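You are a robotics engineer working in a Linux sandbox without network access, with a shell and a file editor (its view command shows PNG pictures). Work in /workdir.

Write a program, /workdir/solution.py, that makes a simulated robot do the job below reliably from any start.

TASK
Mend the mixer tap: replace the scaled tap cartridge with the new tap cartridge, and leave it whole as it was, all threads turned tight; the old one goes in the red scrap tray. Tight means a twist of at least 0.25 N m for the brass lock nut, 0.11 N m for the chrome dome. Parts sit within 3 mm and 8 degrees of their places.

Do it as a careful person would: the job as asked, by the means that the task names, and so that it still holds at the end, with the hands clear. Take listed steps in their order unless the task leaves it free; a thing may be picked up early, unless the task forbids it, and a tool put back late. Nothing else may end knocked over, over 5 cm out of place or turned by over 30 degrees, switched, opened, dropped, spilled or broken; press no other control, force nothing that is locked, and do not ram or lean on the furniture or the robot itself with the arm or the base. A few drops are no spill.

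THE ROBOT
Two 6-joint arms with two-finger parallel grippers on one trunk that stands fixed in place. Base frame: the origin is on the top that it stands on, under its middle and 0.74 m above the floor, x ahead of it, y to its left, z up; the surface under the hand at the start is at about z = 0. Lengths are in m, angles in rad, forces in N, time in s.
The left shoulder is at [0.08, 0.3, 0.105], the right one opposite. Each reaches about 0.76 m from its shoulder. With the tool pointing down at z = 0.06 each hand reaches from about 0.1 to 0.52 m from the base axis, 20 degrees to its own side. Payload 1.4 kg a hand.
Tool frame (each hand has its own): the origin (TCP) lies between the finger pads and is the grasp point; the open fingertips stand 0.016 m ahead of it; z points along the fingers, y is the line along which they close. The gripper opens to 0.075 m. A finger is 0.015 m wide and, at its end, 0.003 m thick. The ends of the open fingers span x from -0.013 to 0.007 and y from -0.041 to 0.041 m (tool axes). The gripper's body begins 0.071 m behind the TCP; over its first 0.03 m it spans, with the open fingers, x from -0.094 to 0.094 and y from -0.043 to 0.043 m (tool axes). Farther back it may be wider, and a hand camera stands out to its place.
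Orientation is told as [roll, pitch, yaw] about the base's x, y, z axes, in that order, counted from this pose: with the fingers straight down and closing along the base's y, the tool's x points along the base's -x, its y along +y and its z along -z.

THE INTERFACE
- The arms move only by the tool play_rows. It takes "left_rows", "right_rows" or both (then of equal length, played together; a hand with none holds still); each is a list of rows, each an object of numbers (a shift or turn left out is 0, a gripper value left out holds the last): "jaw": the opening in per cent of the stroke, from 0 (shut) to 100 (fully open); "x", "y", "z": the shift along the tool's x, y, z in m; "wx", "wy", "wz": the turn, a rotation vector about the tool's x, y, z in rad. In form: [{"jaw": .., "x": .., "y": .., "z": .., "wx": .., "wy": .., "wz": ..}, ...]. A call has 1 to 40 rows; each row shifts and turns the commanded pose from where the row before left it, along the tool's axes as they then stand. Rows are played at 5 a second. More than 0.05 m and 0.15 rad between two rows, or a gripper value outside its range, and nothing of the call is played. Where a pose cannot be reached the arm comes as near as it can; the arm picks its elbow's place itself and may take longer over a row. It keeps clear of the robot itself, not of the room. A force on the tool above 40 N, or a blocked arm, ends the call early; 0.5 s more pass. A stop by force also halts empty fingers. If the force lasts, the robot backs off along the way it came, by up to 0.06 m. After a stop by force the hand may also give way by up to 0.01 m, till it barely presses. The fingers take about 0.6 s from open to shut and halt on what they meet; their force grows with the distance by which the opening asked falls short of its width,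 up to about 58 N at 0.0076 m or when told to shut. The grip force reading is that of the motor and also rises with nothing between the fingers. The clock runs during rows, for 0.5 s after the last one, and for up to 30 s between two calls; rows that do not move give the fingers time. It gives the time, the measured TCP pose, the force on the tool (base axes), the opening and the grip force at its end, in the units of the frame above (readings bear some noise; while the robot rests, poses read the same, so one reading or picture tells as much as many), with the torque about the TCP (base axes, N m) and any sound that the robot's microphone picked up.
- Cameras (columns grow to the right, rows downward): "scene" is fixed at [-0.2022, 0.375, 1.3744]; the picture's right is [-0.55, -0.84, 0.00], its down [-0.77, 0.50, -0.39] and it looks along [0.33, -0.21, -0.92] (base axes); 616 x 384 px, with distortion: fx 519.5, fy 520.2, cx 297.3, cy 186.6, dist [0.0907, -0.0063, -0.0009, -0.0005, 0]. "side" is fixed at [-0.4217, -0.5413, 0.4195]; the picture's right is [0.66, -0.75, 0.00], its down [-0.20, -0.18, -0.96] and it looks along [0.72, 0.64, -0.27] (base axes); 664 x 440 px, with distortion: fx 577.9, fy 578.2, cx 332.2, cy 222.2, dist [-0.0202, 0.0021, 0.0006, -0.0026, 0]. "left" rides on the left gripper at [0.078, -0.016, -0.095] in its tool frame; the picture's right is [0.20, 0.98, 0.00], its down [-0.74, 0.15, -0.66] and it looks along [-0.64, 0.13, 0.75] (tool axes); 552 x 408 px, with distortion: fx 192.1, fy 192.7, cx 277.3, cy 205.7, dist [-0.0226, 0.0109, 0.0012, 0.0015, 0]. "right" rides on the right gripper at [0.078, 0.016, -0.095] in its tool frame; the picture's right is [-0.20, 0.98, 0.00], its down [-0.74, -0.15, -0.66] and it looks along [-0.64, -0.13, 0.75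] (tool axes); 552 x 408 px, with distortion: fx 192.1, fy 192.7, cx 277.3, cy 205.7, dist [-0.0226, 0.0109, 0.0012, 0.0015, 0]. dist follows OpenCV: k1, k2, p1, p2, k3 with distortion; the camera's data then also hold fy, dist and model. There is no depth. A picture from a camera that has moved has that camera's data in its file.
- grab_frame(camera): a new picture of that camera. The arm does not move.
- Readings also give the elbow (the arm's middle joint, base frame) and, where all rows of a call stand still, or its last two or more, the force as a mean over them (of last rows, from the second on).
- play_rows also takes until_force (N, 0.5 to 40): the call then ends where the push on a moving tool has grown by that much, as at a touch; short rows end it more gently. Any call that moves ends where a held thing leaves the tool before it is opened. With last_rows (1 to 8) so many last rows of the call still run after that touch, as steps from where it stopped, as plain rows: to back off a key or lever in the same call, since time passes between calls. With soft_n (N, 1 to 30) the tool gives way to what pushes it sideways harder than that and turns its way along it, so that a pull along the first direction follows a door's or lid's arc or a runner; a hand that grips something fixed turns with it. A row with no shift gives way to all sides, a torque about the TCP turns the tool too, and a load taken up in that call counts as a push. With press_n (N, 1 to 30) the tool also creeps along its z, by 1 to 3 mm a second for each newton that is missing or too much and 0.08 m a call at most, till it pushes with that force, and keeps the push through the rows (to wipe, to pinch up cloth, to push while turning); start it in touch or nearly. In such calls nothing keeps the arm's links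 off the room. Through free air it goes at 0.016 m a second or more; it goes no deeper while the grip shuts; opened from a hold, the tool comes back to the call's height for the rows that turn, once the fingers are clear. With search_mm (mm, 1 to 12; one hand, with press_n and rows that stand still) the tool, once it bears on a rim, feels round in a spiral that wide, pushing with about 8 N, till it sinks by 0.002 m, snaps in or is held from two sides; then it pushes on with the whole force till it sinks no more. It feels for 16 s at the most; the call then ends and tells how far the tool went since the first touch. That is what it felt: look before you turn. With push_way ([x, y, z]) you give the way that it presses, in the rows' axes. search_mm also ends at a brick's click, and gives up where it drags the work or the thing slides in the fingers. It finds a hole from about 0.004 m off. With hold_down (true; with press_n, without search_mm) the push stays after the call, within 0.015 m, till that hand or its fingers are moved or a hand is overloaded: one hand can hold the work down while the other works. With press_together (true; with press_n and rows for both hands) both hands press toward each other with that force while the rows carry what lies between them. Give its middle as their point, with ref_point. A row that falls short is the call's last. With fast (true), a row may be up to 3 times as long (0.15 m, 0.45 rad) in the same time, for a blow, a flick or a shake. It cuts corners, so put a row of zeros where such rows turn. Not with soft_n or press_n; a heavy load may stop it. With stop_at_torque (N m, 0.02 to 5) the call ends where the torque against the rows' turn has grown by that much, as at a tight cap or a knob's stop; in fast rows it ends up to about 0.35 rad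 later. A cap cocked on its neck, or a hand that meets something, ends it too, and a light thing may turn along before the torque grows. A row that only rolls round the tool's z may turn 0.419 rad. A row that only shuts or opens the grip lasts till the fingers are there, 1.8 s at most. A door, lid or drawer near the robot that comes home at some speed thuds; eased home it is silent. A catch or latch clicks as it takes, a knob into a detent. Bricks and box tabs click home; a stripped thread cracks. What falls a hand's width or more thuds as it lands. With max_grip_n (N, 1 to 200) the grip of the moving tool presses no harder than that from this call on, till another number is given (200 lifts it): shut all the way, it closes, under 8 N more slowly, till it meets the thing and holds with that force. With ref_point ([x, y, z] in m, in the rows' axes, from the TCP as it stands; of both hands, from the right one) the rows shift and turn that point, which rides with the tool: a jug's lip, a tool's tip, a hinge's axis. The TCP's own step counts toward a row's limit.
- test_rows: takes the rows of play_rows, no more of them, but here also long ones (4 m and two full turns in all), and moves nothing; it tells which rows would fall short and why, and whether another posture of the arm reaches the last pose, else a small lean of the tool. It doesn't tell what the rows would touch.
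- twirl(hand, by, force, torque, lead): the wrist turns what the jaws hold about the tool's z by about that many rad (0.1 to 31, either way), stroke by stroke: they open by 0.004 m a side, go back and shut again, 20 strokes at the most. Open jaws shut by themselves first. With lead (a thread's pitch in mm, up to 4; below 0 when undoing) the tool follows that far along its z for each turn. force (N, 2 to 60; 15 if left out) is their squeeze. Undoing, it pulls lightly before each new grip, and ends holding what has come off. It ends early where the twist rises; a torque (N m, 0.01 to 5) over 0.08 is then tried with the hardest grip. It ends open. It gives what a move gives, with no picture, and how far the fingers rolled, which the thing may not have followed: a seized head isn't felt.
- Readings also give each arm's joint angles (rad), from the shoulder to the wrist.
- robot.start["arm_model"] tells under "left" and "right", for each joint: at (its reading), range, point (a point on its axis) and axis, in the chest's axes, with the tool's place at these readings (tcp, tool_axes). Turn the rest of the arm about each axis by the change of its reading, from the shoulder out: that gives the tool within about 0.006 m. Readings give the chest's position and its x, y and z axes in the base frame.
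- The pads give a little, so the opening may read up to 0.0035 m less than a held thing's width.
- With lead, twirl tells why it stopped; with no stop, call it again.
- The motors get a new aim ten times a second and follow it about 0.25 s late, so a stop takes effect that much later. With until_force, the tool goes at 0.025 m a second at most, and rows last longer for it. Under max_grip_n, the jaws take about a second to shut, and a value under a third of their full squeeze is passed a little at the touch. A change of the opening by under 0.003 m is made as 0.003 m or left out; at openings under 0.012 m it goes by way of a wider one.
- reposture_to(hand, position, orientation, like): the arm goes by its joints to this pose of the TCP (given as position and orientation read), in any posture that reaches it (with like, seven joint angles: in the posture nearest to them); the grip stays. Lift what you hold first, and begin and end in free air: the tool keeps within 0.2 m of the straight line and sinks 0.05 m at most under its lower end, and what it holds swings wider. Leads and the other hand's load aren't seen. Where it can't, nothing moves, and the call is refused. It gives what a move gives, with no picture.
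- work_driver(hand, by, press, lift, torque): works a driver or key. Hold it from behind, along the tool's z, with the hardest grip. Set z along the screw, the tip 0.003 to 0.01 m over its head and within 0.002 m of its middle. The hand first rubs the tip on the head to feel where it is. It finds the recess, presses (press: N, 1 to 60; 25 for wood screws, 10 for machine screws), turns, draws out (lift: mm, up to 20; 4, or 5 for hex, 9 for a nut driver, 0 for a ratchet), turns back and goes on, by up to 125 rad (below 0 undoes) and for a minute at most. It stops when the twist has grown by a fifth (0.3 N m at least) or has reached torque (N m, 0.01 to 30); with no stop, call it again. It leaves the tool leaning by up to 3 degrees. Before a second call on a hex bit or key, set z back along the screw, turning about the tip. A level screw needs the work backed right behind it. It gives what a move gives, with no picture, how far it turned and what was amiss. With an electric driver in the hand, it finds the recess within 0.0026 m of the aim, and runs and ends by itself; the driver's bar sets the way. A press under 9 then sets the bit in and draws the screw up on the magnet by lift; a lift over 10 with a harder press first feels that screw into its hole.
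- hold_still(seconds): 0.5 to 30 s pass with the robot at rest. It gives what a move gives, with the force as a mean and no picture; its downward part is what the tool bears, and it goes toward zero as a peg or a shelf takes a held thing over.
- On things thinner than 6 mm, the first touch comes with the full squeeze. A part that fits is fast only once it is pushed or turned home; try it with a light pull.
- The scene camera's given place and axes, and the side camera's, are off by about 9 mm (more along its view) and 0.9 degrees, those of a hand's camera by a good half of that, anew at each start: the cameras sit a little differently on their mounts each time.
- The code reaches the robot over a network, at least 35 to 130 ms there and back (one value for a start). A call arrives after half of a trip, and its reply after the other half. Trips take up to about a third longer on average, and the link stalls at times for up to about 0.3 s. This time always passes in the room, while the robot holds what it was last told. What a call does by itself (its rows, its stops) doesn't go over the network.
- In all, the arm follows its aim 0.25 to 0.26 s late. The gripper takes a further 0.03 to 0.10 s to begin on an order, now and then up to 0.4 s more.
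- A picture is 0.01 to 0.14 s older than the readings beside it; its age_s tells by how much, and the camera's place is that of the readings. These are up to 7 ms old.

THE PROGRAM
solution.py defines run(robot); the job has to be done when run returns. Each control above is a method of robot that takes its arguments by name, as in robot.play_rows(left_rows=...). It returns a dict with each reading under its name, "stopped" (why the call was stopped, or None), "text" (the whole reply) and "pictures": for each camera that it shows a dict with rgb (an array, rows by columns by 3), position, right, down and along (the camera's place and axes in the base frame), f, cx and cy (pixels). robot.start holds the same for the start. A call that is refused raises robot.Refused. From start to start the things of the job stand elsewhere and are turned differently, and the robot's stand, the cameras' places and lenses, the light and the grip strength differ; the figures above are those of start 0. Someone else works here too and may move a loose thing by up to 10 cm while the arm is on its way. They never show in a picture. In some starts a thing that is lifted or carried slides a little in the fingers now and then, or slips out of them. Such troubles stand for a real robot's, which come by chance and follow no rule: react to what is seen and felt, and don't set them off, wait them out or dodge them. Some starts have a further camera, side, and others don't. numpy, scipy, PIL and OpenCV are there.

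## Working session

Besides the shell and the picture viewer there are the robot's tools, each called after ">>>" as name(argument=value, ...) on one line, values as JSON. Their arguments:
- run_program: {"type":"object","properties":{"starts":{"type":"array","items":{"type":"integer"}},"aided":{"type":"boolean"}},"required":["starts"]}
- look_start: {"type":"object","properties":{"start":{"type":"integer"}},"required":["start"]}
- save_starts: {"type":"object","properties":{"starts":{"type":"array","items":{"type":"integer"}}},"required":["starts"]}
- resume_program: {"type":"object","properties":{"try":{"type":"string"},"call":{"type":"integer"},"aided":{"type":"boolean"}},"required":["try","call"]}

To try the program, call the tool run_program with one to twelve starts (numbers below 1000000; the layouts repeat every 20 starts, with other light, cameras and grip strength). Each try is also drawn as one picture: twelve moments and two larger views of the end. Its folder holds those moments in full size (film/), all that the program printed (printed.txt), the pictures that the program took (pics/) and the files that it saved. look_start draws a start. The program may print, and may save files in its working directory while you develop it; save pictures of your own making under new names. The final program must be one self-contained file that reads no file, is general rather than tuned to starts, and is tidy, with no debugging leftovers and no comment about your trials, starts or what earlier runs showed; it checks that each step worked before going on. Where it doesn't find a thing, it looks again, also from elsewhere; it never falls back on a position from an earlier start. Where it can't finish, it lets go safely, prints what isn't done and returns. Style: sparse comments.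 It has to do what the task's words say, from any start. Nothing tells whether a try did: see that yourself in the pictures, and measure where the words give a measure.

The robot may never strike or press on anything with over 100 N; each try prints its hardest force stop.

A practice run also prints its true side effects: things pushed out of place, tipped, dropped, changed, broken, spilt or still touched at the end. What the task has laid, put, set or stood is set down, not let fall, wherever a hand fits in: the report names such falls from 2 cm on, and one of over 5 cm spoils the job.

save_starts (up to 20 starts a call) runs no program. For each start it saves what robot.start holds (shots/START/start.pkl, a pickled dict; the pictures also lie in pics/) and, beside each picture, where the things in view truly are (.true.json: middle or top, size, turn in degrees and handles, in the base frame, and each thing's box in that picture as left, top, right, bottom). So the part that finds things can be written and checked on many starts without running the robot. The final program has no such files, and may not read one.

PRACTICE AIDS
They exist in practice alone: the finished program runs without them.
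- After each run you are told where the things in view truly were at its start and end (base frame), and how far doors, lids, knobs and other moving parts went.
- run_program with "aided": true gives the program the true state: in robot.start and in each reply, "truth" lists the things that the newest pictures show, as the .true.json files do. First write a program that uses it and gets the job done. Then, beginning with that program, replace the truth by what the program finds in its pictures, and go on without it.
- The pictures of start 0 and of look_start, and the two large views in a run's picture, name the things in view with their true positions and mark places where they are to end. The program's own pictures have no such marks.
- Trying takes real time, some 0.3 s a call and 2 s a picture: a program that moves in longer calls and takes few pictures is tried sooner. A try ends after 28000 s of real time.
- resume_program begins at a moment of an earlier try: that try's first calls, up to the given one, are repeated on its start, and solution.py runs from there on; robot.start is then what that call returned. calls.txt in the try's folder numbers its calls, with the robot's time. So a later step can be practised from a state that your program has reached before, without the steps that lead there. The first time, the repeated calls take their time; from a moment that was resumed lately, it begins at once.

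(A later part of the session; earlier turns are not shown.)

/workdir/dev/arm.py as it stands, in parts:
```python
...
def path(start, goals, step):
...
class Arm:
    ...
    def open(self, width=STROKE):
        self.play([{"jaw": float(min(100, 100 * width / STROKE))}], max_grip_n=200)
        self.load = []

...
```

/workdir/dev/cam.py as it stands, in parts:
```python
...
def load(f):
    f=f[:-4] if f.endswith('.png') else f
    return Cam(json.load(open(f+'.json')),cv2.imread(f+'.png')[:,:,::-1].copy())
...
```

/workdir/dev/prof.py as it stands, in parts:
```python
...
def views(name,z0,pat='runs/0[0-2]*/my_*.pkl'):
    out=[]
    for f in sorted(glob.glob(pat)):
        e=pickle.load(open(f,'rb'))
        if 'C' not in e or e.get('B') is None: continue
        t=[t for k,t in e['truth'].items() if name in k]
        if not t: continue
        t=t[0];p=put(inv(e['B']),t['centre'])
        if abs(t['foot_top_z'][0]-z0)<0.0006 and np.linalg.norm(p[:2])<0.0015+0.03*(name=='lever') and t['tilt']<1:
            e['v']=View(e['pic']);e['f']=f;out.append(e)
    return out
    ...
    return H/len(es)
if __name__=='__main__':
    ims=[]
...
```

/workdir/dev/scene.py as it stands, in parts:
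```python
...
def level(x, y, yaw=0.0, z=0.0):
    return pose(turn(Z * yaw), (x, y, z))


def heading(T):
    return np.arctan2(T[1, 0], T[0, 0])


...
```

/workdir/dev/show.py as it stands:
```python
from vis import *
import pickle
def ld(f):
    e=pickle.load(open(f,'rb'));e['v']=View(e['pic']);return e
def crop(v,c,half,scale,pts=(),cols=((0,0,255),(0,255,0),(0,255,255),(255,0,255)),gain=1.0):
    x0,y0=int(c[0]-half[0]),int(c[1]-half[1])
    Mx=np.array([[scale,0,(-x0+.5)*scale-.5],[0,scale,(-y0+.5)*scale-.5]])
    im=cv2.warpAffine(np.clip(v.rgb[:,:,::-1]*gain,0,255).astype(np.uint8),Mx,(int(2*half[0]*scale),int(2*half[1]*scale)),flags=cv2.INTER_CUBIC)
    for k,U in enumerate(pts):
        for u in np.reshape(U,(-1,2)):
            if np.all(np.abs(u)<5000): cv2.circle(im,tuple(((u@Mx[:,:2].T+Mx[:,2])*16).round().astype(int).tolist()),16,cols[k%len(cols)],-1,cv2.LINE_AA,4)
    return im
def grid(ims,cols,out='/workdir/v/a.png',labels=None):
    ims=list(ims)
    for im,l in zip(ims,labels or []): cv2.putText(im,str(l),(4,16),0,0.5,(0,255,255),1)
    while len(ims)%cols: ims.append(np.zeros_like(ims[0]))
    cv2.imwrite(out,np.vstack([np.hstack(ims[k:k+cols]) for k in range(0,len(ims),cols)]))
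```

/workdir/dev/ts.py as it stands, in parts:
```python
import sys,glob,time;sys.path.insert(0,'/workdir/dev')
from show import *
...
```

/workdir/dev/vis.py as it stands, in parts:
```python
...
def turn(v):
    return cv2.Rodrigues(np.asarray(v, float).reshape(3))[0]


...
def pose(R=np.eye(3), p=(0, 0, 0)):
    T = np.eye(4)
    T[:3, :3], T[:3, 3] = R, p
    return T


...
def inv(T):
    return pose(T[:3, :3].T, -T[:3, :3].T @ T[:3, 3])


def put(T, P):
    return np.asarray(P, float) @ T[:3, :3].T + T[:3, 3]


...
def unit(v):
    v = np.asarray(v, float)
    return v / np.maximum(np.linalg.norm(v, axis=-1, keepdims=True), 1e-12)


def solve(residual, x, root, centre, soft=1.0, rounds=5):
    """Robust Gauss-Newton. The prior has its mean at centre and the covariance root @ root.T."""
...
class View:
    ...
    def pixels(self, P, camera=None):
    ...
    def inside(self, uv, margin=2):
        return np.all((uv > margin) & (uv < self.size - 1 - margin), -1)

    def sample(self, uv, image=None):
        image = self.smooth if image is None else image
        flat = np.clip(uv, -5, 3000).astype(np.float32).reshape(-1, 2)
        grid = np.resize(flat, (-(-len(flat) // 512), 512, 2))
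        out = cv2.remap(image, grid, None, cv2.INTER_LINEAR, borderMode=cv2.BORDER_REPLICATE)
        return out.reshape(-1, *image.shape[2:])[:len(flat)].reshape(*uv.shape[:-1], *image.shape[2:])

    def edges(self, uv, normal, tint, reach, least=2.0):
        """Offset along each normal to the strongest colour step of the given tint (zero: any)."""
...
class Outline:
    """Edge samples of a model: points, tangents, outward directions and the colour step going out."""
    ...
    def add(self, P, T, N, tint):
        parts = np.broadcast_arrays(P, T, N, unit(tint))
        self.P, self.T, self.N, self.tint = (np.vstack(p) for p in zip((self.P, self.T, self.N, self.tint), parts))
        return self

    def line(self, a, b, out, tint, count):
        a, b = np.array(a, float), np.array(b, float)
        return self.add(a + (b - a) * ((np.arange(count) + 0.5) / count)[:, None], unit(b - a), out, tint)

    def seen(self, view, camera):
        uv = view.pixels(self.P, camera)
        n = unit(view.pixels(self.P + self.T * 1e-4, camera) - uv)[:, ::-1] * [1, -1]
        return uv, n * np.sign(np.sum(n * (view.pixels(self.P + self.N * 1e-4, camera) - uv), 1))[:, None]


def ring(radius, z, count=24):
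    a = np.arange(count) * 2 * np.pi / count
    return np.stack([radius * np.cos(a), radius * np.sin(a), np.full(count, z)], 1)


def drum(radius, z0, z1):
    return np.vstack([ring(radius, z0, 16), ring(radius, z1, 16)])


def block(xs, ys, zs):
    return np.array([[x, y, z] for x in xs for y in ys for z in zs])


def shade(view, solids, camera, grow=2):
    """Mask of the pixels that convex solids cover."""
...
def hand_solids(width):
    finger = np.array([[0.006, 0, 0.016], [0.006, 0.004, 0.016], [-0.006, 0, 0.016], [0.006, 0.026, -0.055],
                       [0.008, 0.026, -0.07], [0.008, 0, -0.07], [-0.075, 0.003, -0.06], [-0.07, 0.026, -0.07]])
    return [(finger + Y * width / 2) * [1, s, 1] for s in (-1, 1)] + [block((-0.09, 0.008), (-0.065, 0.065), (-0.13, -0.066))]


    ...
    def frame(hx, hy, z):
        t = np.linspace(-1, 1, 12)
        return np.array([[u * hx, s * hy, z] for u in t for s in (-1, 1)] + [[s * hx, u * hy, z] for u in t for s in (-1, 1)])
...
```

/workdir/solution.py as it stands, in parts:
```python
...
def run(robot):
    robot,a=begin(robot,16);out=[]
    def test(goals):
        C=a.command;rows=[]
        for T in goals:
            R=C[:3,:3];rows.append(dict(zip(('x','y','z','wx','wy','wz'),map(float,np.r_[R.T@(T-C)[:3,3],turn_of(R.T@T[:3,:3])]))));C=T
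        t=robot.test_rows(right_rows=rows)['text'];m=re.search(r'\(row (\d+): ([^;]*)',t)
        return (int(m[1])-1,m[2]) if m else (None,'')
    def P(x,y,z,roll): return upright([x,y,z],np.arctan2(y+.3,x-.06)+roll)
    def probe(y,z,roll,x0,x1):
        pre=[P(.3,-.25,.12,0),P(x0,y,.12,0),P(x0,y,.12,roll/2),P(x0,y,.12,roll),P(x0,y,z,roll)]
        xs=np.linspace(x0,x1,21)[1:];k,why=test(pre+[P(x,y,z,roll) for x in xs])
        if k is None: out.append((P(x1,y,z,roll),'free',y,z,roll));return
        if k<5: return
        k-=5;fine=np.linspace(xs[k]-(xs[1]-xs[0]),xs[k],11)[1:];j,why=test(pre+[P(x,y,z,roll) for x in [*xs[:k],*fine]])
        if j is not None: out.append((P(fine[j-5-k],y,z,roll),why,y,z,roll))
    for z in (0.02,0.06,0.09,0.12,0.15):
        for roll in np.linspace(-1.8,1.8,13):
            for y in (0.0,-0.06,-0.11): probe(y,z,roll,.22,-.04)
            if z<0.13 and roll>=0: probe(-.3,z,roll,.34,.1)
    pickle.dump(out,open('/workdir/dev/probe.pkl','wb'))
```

View /workdir/v/a.png

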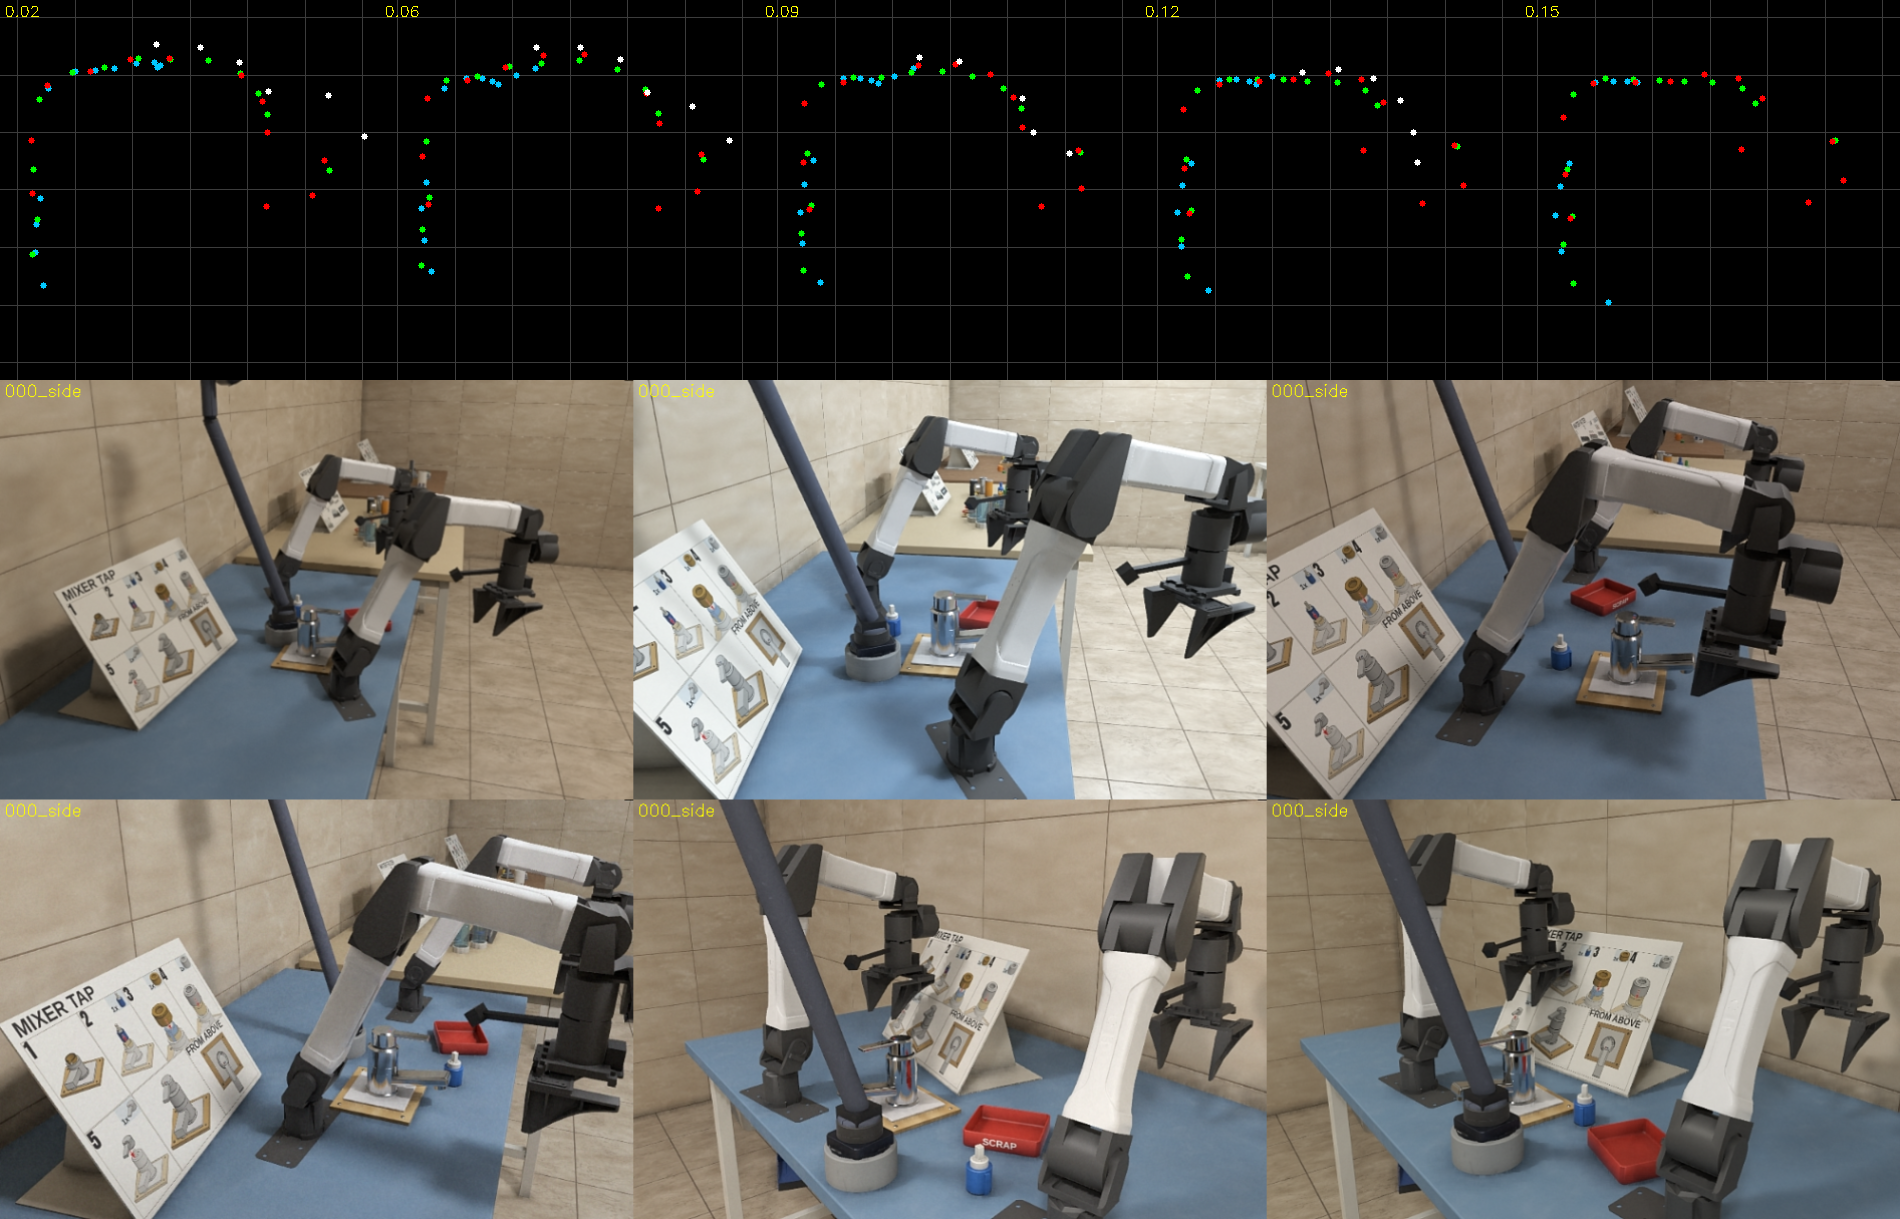

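```bash
cd /workdir; cat > dev/parts.py <<'E'
from scene import *
from scipy.spatial import ConvexHull


class Solid:
    """A convex body, given by its corners."""

    def __init__(self, corners):
        self.corners = corners
        self.planes = np.unique(np.round(ConvexHull(corners).equations, 6), axis=0)

    def gap(self, P):
        return np.max(P @ self.planes[:, :3].T + self.planes[:, 3], -1)


def skin(solids, spacing=0.012):
    """Points spread over the surfaces of convex bodies."""
    points = [np.vstack(solids)]
    for corners in solids:
        for a, b, c in corners[ConvexHull(corners).simplices]:
            n = int(2 * np.max(np.linalg.norm([a - b, b - c, c - a], axis=1)) / spacing) + 1
            w = np.array([(i, j, n - i - j) for i in range(n + 1) for j in range(n + 1 - i)]) / n
            points.append((w @ [a, b, c])[np.argsort(w.min(1) > 0, kind="stable")])
    points = np.vstack(points)
    return points[np.unique(np.round(points / spacing), axis=0, return_index=True)[1]]


class Shape:
    """A turned part with its foot at z = 0: walls (r, z, r, z), the circles that show as edges, and square bars."""

    def __init__(self, walls, circles, bars=()):
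        self.walls, self.circles, self.bars = walls, circles, bars
        self.solids = [np.vstack([ring(r0, z0, 16), ring(r1, z1, 16)]) for r0, z0, r1, z1 in walls] + [block(*b) for b in bars]
        self.bodies, self.skin = [Solid(P) for P in self.solids], skin(self.solids, 0.008)
        self.radius, self.height = walls[0][0], self.skin[:, 2].max()

    def outline(self, eye):
        """The edges that show from a point in the part's frame."""
        outline, blank = Outline(), np.zeros(3)
        for r, z in self.circles:
            out = ring(1, 0, int(r * 1700))
            outline.add(out * r + Z * z, np.cross(Z, out), out, blank)
        for r0, z0, r1, z1 in self.walls:
            if r0 == r1 and np.hypot(*eye[:2]) > 1.5 * r0:
                for s in (-1, 1):
                    out = turn(Z * (np.arctan2(eye[1], eye[0]) + s * np.arccos(r0 / np.hypot(*eye[:2]))))[:, 0]
                    outline.line(out * r0 + Z * z0, out * r0 + Z * z1, out, blank, int((z1 - z0) / 0.004))
        for bar in self.bars:
            corners = block(*bar)
            for i, j in ((i, i | bit) for i in range(8) for bit in (1, 2, 4) if not i & bit):
                a, b = corners[i], corners[j]
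                count = int(np.clip(np.linalg.norm(b - a) / 0.0025, 3, 14))
                outline.line(a, b, unit(a + b - 2 * corners.mean(0)), blank, count)
        rays = outline.P[:, None] + unit(eye - outline.P)[:, None] * np.geomspace(0.001, 0.06, 16)[:, None]
        return outline.only(np.min([body.gap(rays) for body in self.bodies], (0, 2)) > -0.0003)


LEVER = Shape([(0.021, 0, 0.021, 0.0235), (0.021, 0.0235, 0.018, 0.027)], [(0.021, 0), (0.021, 0.0235), (0.018, 0.027)],
              [((0.018, 0.078), (-0.009, 0.009), (0.018, 0.025))])
DOME = Shape([(0.027, 0, 0.027, 0.030), (0.027, 0.030, 0.023, 0.034)],
             [(0.027, 0), (0.0245, 0), (0.027, 0.030), (0.023, 0.034), (0.0128, 0.034)])
NUT = Shape([(0.0236, 0, 0.0236, 0.0232), (0.0236, 0.0232, 0.0228, 0.024)], [(0.0236, 0), (0.0195, 0), (0.0232, 0.0236), (0.0124, 0.024)])
CARTRIDGE = Shape([(0.0175, 0, 0.0175, 0.0355), (0.012, 0.0355, 0.012, 0.0445)],
                  [(0.0175, 0.0003), (0.0172, 0.0355), (0.012, 0.036), (0.012, 0.0445)],
                  [((-0.004, 0.004), (-0.004, 0.004), (0.0445, 0.064))])


def grain(view, blur):
    """The edges' direction (as a doubled angle) and sureness at each pixel; zero where the picture is hidden."""
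    image = np.sqrt(view.smooth + 4)
    gx, gy = (cv2.Sobel(image, cv2.CV_32F, *d) / 8 for d in ((1, 0), (0, 1)))
    field = np.stack([np.sum(gx * gx - gy * gy, 2), np.sum(2 * gx * gy, 2)], -1)
    field *= ((1 - view.hidden) / (np.sum(gx * gx + gy * gy, 2) + 0.2 ** 2))[..., None]
    return cv2.GaussianBlur(field, (0, 0), blur) if blur else field


def agreement(shape, view, field, T, shifts):
    """How well the picture's edges follow the shape at T, moved by each of the shifts."""
    camera = inv(T) @ view.pose
    outline = shape.outline(camera[:3, 3])
    n = outline.seen(view, camera)[1]
    uv = view.pixels(put(T, outline.P) + shifts[:, None])
    doubled = np.stack([n[:, 0] ** 2 - n[:, 1] ** 2, 2 * n[:, 0] * n[:, 1]], 1)
    return np.mean(np.sum(view.sample(uv, field) * doubled, 2) * view.inside(uv), 1)


def fit_part(shape, view, pose_of, x, centre, spread, reaches=(3, 2, 1.5)):
    """Fits a state x, with the part at pose_of(x), to the picture's edges. Gives x and the share of edges that agree."""
    for reach in reaches:
        camera = inv(pose_of(x)) @ view.pose
        outline = shape.outline(camera[:3, 3])
        uv, n = outline.seen(view, camera)
        offset, ok = view.edges(uv, n, outline.tint, reach, 4)
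        ok &= view.sample(uv, view.hidden) < 0.5
        P, target, n = outline.P[ok], (uv + n * offset[:, None])[ok], n[ok]

        def residual(x):
            return np.sum((view.pixels(put(pose_of(x), P)) - target) * n, 1) / 0.6
        x = solve(residual, x, np.array(spread), centre, soft=reach * 0.6, rounds=3)[0]
    return x, np.sum(np.abs(residual(x)) < 1.2) / len(uv)
E
python3 - <<'E'
s=open('/workdir/dev/vis.py').read()
s=s.replace('''    def seen(self, view, camera):''','''    def only(self, keep):
        self.P, self.T, self.N, self.tint = (a[keep] for a in (self.P, self.T, self.N, self.tint))
        return self

    def seen(self, view, camera):''')
open('/workdir/dev/vis.py','w').write(s)
E
cat > dev/tp.py <<'E'
import sys,glob;sys.path.insert(0,'/workdir/dev')
from show import *
from parts import *
SH={'lever':LEVER,'dome':DOME,'nut':NUT,'new':CARTRIDGE,'scaled':CARTRIDGE}
def prep(f):
    e=ld(f);v=e['v'];v.pose=e['C'];v.hidden=shade(v,hand_solids(e['w']),e['M']);return e,v
def tpose(e,name):
    t=[t for k,t in e['truth'].items() if name in k]
    if not t: return None,None
    t=t[0];p=put(inv(e['B']),t['centre']);yaw=np.radians(t['yaw']-90)-heading(e['B'])
    c={'lever':0.0285,'new':0.0015,'scaled':0.0015}.get(name,0)
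    return level(p[0]-c*np.cos(yaw),p[1]-c*np.sin(yaw),yaw,t['foot_top_z'][0]),t
def over(v,sh,T,half=55,scale=4):
    C=inv(T)@v.pose;uv=sh.outline(C[:3,3]).seen(v,C)[0];return crop(v,(uv.min(0)+uv.max(0))/2,(half,half),scale,[uv])
if __name__=='__main__':
    L=[('022','600','dome'),('022','610','dome'),('020','479','nut'),('020','485','nut'),('015','432','new'),('016','439','new'),('016','444','new'),('014','393','scaled'),('024','003','lever'),('024','005','lever'),('024','022','lever'),('023','121','dome')]
    ims=[]
    for d,n,name in L:
        e,v=prep(glob.glob(f'/workdir/runs/{d}_*/my_{n}.pkl')[0]);T,t=tpose(e,name)
        if T is None: continue
        sh=SH[name];g=np.arange(-.008,.0081,.001);S=block(g,g,[0]);sc=agreement(sh,v,grain(v,0),T,S)
        x=np.r_[S[sc.argmax()],0];f=lambda x:pose(p=x[:3])@T@level(0,0,x[3]);x,q=fit_part(sh,v,f,x,np.zeros(4),[.01,.01,.003,.1])
        print(d,n,name,sc.max().round(2),(x[:3]*1000).round(1),np.degrees(x[3]).round(1),round(q,2));ims.append(over(v,sh,f(x),*((80,3) if name=='lever' else (60,4))))
    grid(ims,4)
E
python3 dev/tp.py
```

```text
022 600 dome 0.67 [-0.  -1.4  1.6] -0.0 0.78
022 610 dome 0.58 [-0.4 -0.2  2. ] -0.0 0.53
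020 479 nut 0.87 [ 1.1 -0.8 -0.1] 0.1 0.78
020 485 nut 0.62 [ 0.  -0.6  1.1] 0.0 0.45
015 432 new 0.7 [-1.4 -0.2  2.6] -5.5 0.8
016 439 new 0.71 [-1.5  0.3  2.1] 2.9 0.73
016 444 new 0.59 [0.8 0.7 0.5] -0.5 0.45
014 393 scaled 0.48 [ 1.3 -0.8 -0.2] 6.6 0.58
024 003 lever 0.65 [-0.5  0.7  0.3] 1.0 0.71
024 005 lever 0.55 [-0.6  0.3  0.7] -0.3 0.54
024 022 lever 0.62 [-0.6 -0.2  1.5] 0.6 0.47
023 121 dome 0.03 [-7.5  3.6 -0.3] -0.0 0.03
```

View /workdir/v/a.png

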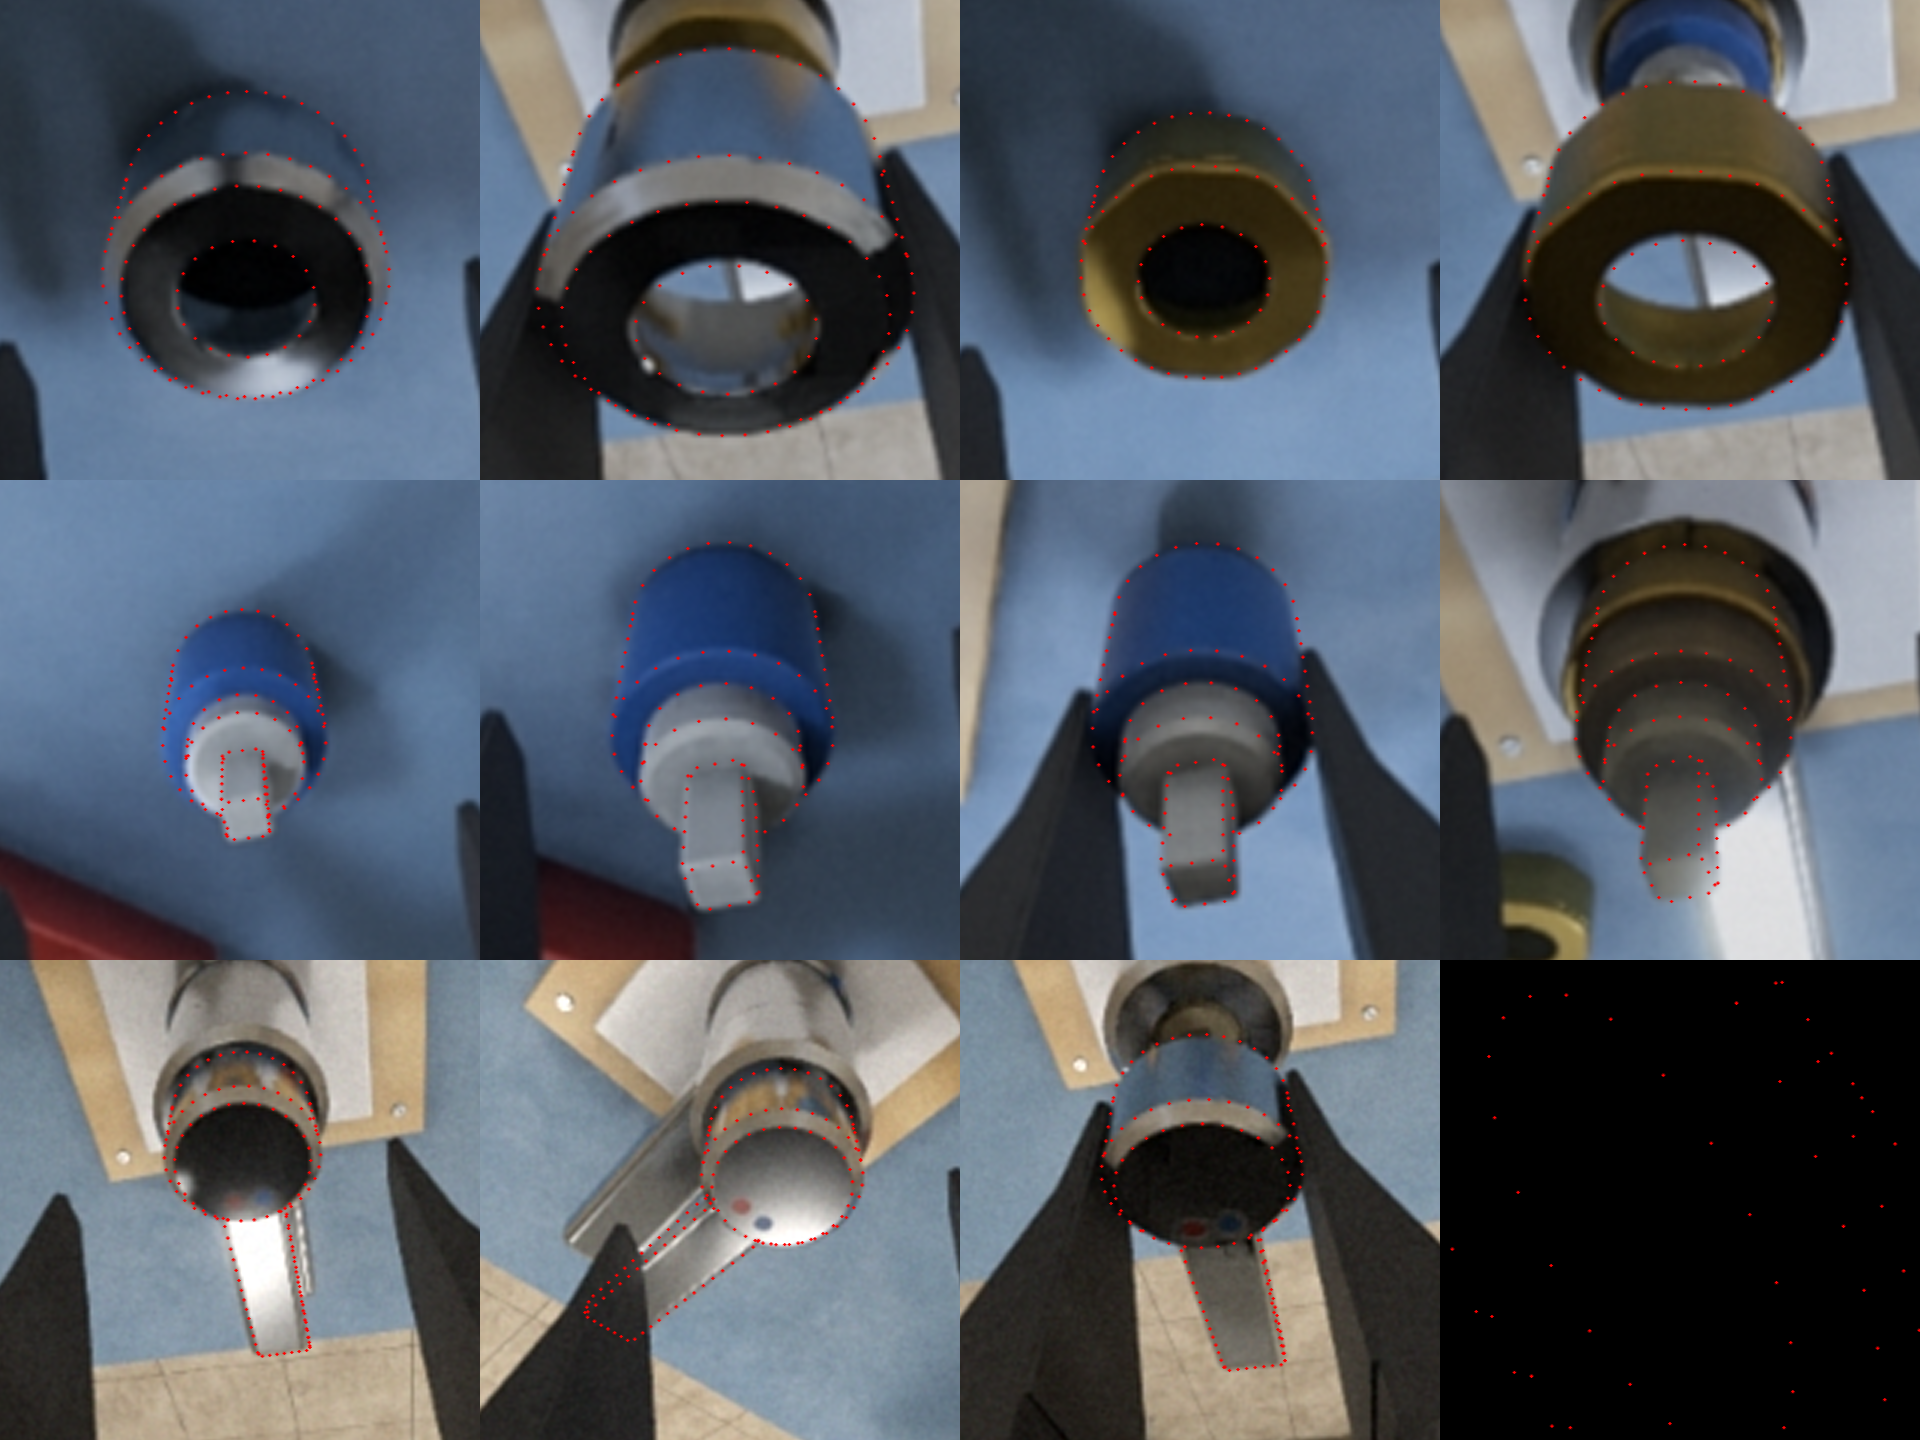

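```bash
cd /workdir; cat > /tmp/a.py <<'E'
import sys;sys.path.insert(0,'dev')
from parts import *
import pickle
from scipy.optimize import least_squares
o=[x for x in pickle.load(open('dev/probe.pkl','rb')) if x[1]!='free']
def gaps(p):
    x0,y1,cx,cr,lean,xo,rt,rf,hf,rn,hn,rb,hb=p
    H=[*hand_solids(.075)[:2],block((x0,0.008),(-y1,y1),(-0.1,-0.066)),drum(0.033,-0.2,-0.1)-X*0.0448,block((cx-.03,cx),(.016-cr,.016+cr),(-0.115,-0.085))]
    P=skin(H,0.006)
    post=[Solid(drum(rf,0,hf)),Solid(drum(rn,0,hn)),Solid(np.vstack([ring(rt,0.07,16)+X*xo,ring(rt,0.57,16)+X*(xo-.5*lean)])),Solid(drum(rb,0,hb)+[.06,-.3,0])]
    G=np.array([[s.gap(put(T,P)).min() for s in post] for T,*_ in o]);return G.min(1),G.argmin(1)
p=np.array([-.094,.056,.095,.014,.36,0,.036,.065,.06,.052,.11,.058,.14]);s=np.array([.003,.006,.006,.005,.05]+[.008]*8)
r=least_squares(lambda u:np.r_[gaps(p+u*s)[0]/.003,u],np.full(13,1e-3),diff_step=None,x_scale=1,loss='soft_l1',max_nfev=8,jac=lambda u:np.stack([(np.r_[gaps(p+(u+d*.3)*s)[0]/.003,u+d*.3]-np.r_[gaps(p+(u-d*.3)*s)[0]/.003,u-d*.3])/.6 for d in np.eye(13)],1))
q=p+r.x*s;print(q.round(4));g,k=gaps(q)
for y in (0,-.06,-.11,-.3):
    for z in (0.02,0.06,0.09,0.12,0.15):
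        d={round(x[4],1):(gg,kk) for x,gg,kk in zip(o,g,k) if x[2]==y and x[3]==z}
        print(y,z,' '.join((f"{d[r][0]*1000:4.0f}{'fntb'[d[r][1]]}" if r in d else '    -') for r in np.linspace(-1.8,1.8,13).round(1)))
E
time python3 /tmp/a.py
```

```text
[-0.0938  0.0559  0.0947  0.0139  0.3666 -0.0018  0.0337  0.0645  0.0599
  0.0504  0.1096  0.0583  0.1401]
0 0.02  -16t  -17t   -9t  -13f  -13f  -15f     -  -15f  -12f  -19n  -16n  -18n  -20n
0 0.06  -14t  -13t   -9t  -13f  -14f     -  -15n  -14n  -17n  -12n   -2n   -4n   -7t
0 0.09  -16t   -9t  -11t  -19n  -21n  -23n  -22n  -20n     -   -5n    1t   -2t   -7t
0 0.12  -18t   -6t  -11t  -15t   -8t   -6t   -6n   -6n   -6n    1t    1t   -2t   -6t
0 0.15  -19t   -6t   -9t  -16t   -6t   -4t   -4t   -5t   -3t    3t    1t   -2t   -6t
-0.06 0.02   -5t  -14f  -14f  -15f  -14f  -14f  -13f  -20n  -15n  -17n  -18n  -23n  -20n
-0.06 0.06   -8t  -14f  -13f  -14n  -15n  -17n  -17n  -12n   -3n   -5t   -7t   -5n   -1n
-0.06 0.09  -10t  -21n  -21n  -20n  -18n  -16n  -11n   -2n    3t   -5t   -9t   -0t    1t
-0.06 0.12  -10t  -10t   -7t   -7t   -6t   -4t   -2t    3t    2t   -4t   -8t    0t    1t
-0.06 0.15   -9t  -10t   -6t   -6t   -5t   -4t   -0t    6t    3t   -4t   -8t   -0t    2t
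-0.11 0.02  -12f  -12f  -12f  -13n  -18n  -17n  -14n  -16n  -21n  -20n  -20n  -14n     -
-0.11 0.06   -6n   -8n   -9n  -10n   -6n   -4n   -1t   -4t   -0n   -3t   -5t     -     -
-0.11 0.09    6n    1t   -6t   -3t    0t    5t   -9t   -2t    0t   -1t   -3t     -     -
-0.11 0.12     -    1t   -6t   -3t    1t    4t   -7t    0t    4t    1t   -0t     -     -
-0.11 0.15     -     -   -3t   -1t    1t    4t   -5t    3t    6t    1t    6t     -     -
-0.3 0.02     -     -     -     -     -     -     -    1b    1b   -2b    2b    2b    6b
-0.3 0.06     -     -     -     -     -     -     -    5b    5b    5b    4b    2b    3b
-0.3 0.09     -     -     -     -     -     -     -   35b    8b    2b     -   -6b   -1b
-0.3 0.12     -     -     -     -     -     -     -   13b    8b    3b   -2b   -4b   -4b
-0.3 0.15     -     -     -     -     -     -     -     -     -     -     -     -     -
real	0m44.769s
user	0m44.633s
sys	0m0.276s
```

```bash
cd /workdir; cat > /tmp/a.py <<'E'
import sys;sys.path.insert(0,'dev')
from parts import *
import pickle
from scipy.optimize import least_squares
o=[x for x in pickle.load(open('dev/probe.pkl','rb')) if x[1]!='free']
Ts=np.array([x[0] for x in o])
F=skin(hand_solids(.075)[:2],0.006);U=skin([block((0,.1),(0,.1),(0,.03))],0.008)/[.1,.1,.03]
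def gaps(p):
    x0,x1,y1,zb,cx,cy,cz,cr,lean,xo,rt,rf,hf,rn,hn,rb,hb=p
    P=np.vstack([F,U*[x1-x0,2*y1,-.03]+[x0,-y1,zb],[cx,cy,cz]]);R=np.r_[np.zeros(len(P)-1),cr]
    W=np.einsum('nab,pb->npa',Ts[:,:3,:3],P)+Ts[:,None,:3,3]
    def can(W,r,h): a,b=np.hypot(W[...,0],W[...,1])-r,W[...,2]-h;return np.hypot(np.maximum(a,0),np.maximum(b,0))+np.minimum(np.maximum(a,b),0)
    d=unit([-lean,0,1]);Q=W-[xo,0,.07];t=np.maximum(Q@d,0)
    G=np.stack([can(W,rf,hf),can(W,rn,hn),np.linalg.norm(Q-t[...,None]*d,axis=-1)-rt,can(W-[.06,-.3,0],rb,hb)],1)-R
    G=G.min(2);return G.min(1),G.argmin(1)
p=np.array([-.094,.008,.056,-.066,.085,.016,-.1,.016,.36,0,.028,.051,.06,.034,.1,.06,.14]);s=np.array([.002,.005,.008,.005,.006,.005,.005,.005,.05]+[.008]*8)
r=least_squares(lambda u:np.r_[gaps(p+(u-10)*s)[0]/.002,u-10],np.full(17,10.),diff_step=.01,loss='soft_l1',max_nfev=15)
q=p+(r.x-10)*s;print(q.round(4));g,k=gaps(q)
for y in (0,-.06,-.11,-.3):
    for z in (0.02,0.06,0.09,0.12,0.15):
        d={round(x[4],1):(gg,kk) for x,gg,kk in zip(o,g,k) if x[2]==y and x[3]==z}
        print(y,z,' '.join((f"{d[r][0]*1000:4.0f}{'fntb'[d[r][1]]}" if r in d else '    -') for r in np.linspace(-1.8,1.8,13).round(1)))
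E
time python3 /tmp/a.py
```

```text
[-0.0956  0.0064  0.0645 -0.0606  0.0843  0.0194 -0.0875  0.0099  0.3512
 -0.0027  0.0254  0.0483  0.0547  0.0278  0.0981  0.0604  0.1381]
0 0.02    2t   -1t   -1t   -0t    1f   -2f     -   -2f    0f    1n   -2n    2n    1n
0 0.06    1t    0t   -1t    2f    0f     -    0f    0f    0n    0t   -0t    1t   -4t
0 0.09   -1t    2t   -1t    2n    1n   -2n   -2n   -1n     -   -1t    1t    1t   -5t
0 0.12   -3t    3t   -1t   -7t   -1t    0t    2t    0t   -0t   -1t    1t    0t   -4t
0 0.15   -3t    1t   -0t   -8t    0t    1t    2t   -0t   -1t   -1t    2t   -0t   -5t
-0.06 0.02   -1n    0f   -1f   -2f   -2f   -1f    0f    1n   -2n    0n    2n   -3n    1n
-0.06 0.06   -1t    1f    0f   -0f   -0f    1f    1n    2t    0t   -1t   -4t    1t    1t
-0.06 0.09   -1t   -1n   -1n   -0n    0n    2n    1t    2t   -0t   -1t   -6t    2t    0t
-0.06 0.12   -0t   -3t   -0t   -0t   -1t    0t    1t    0t   -2t   -0t   -5t    2t   -1t
-0.06 0.15    1t   -3t    0t   -0t   -1t    0t    1t    2t   -1t   -1t   -6t    2t   -2t
-0.11 0.02    2f    0f    1f    1f    2n   -0n   -1n    0n   -1n    0n   -1n    1n     -
-0.11 0.06   15t    7t   -2t   -1t    0t   -0t   -3t    1t    4t    0t   -5t     -     -
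-0.11 0.09   14t    7t   -2t   -0t    1t    1t   -3t    3t    5t    2t   -5t     -     -
-0.11 0.12     -    6t   -2t   -1t    1t   -1t   -2t    5t    7t    4t   -1t     -     -
-0.11 0.15     -     -    0t    1t    0t   -1t    0t    7t    9t    4t    7t     -     -
-0.3 0.02     -     -     -     -     -     -     -    3b    2b   -2b   -1b   -1b    2b
-0.3 0.06     -     -     -     -     -     -     -   -1b   -1b    2b    1b   -1b   -1b
-0.3 0.09     -     -     -     -     -     -     -   29b    5b   -1b     -   -7b   -4b
-0.3 0.12     -     -     -     -     -     -     -   10b    5b    1b   -5b   -5b   -5b
-0.3 0.15     -     -     -     -     -     -     -     -     -     -     -     -     -
real	0m16.490s
user	0m14.767s
sys	0m1.899s
```

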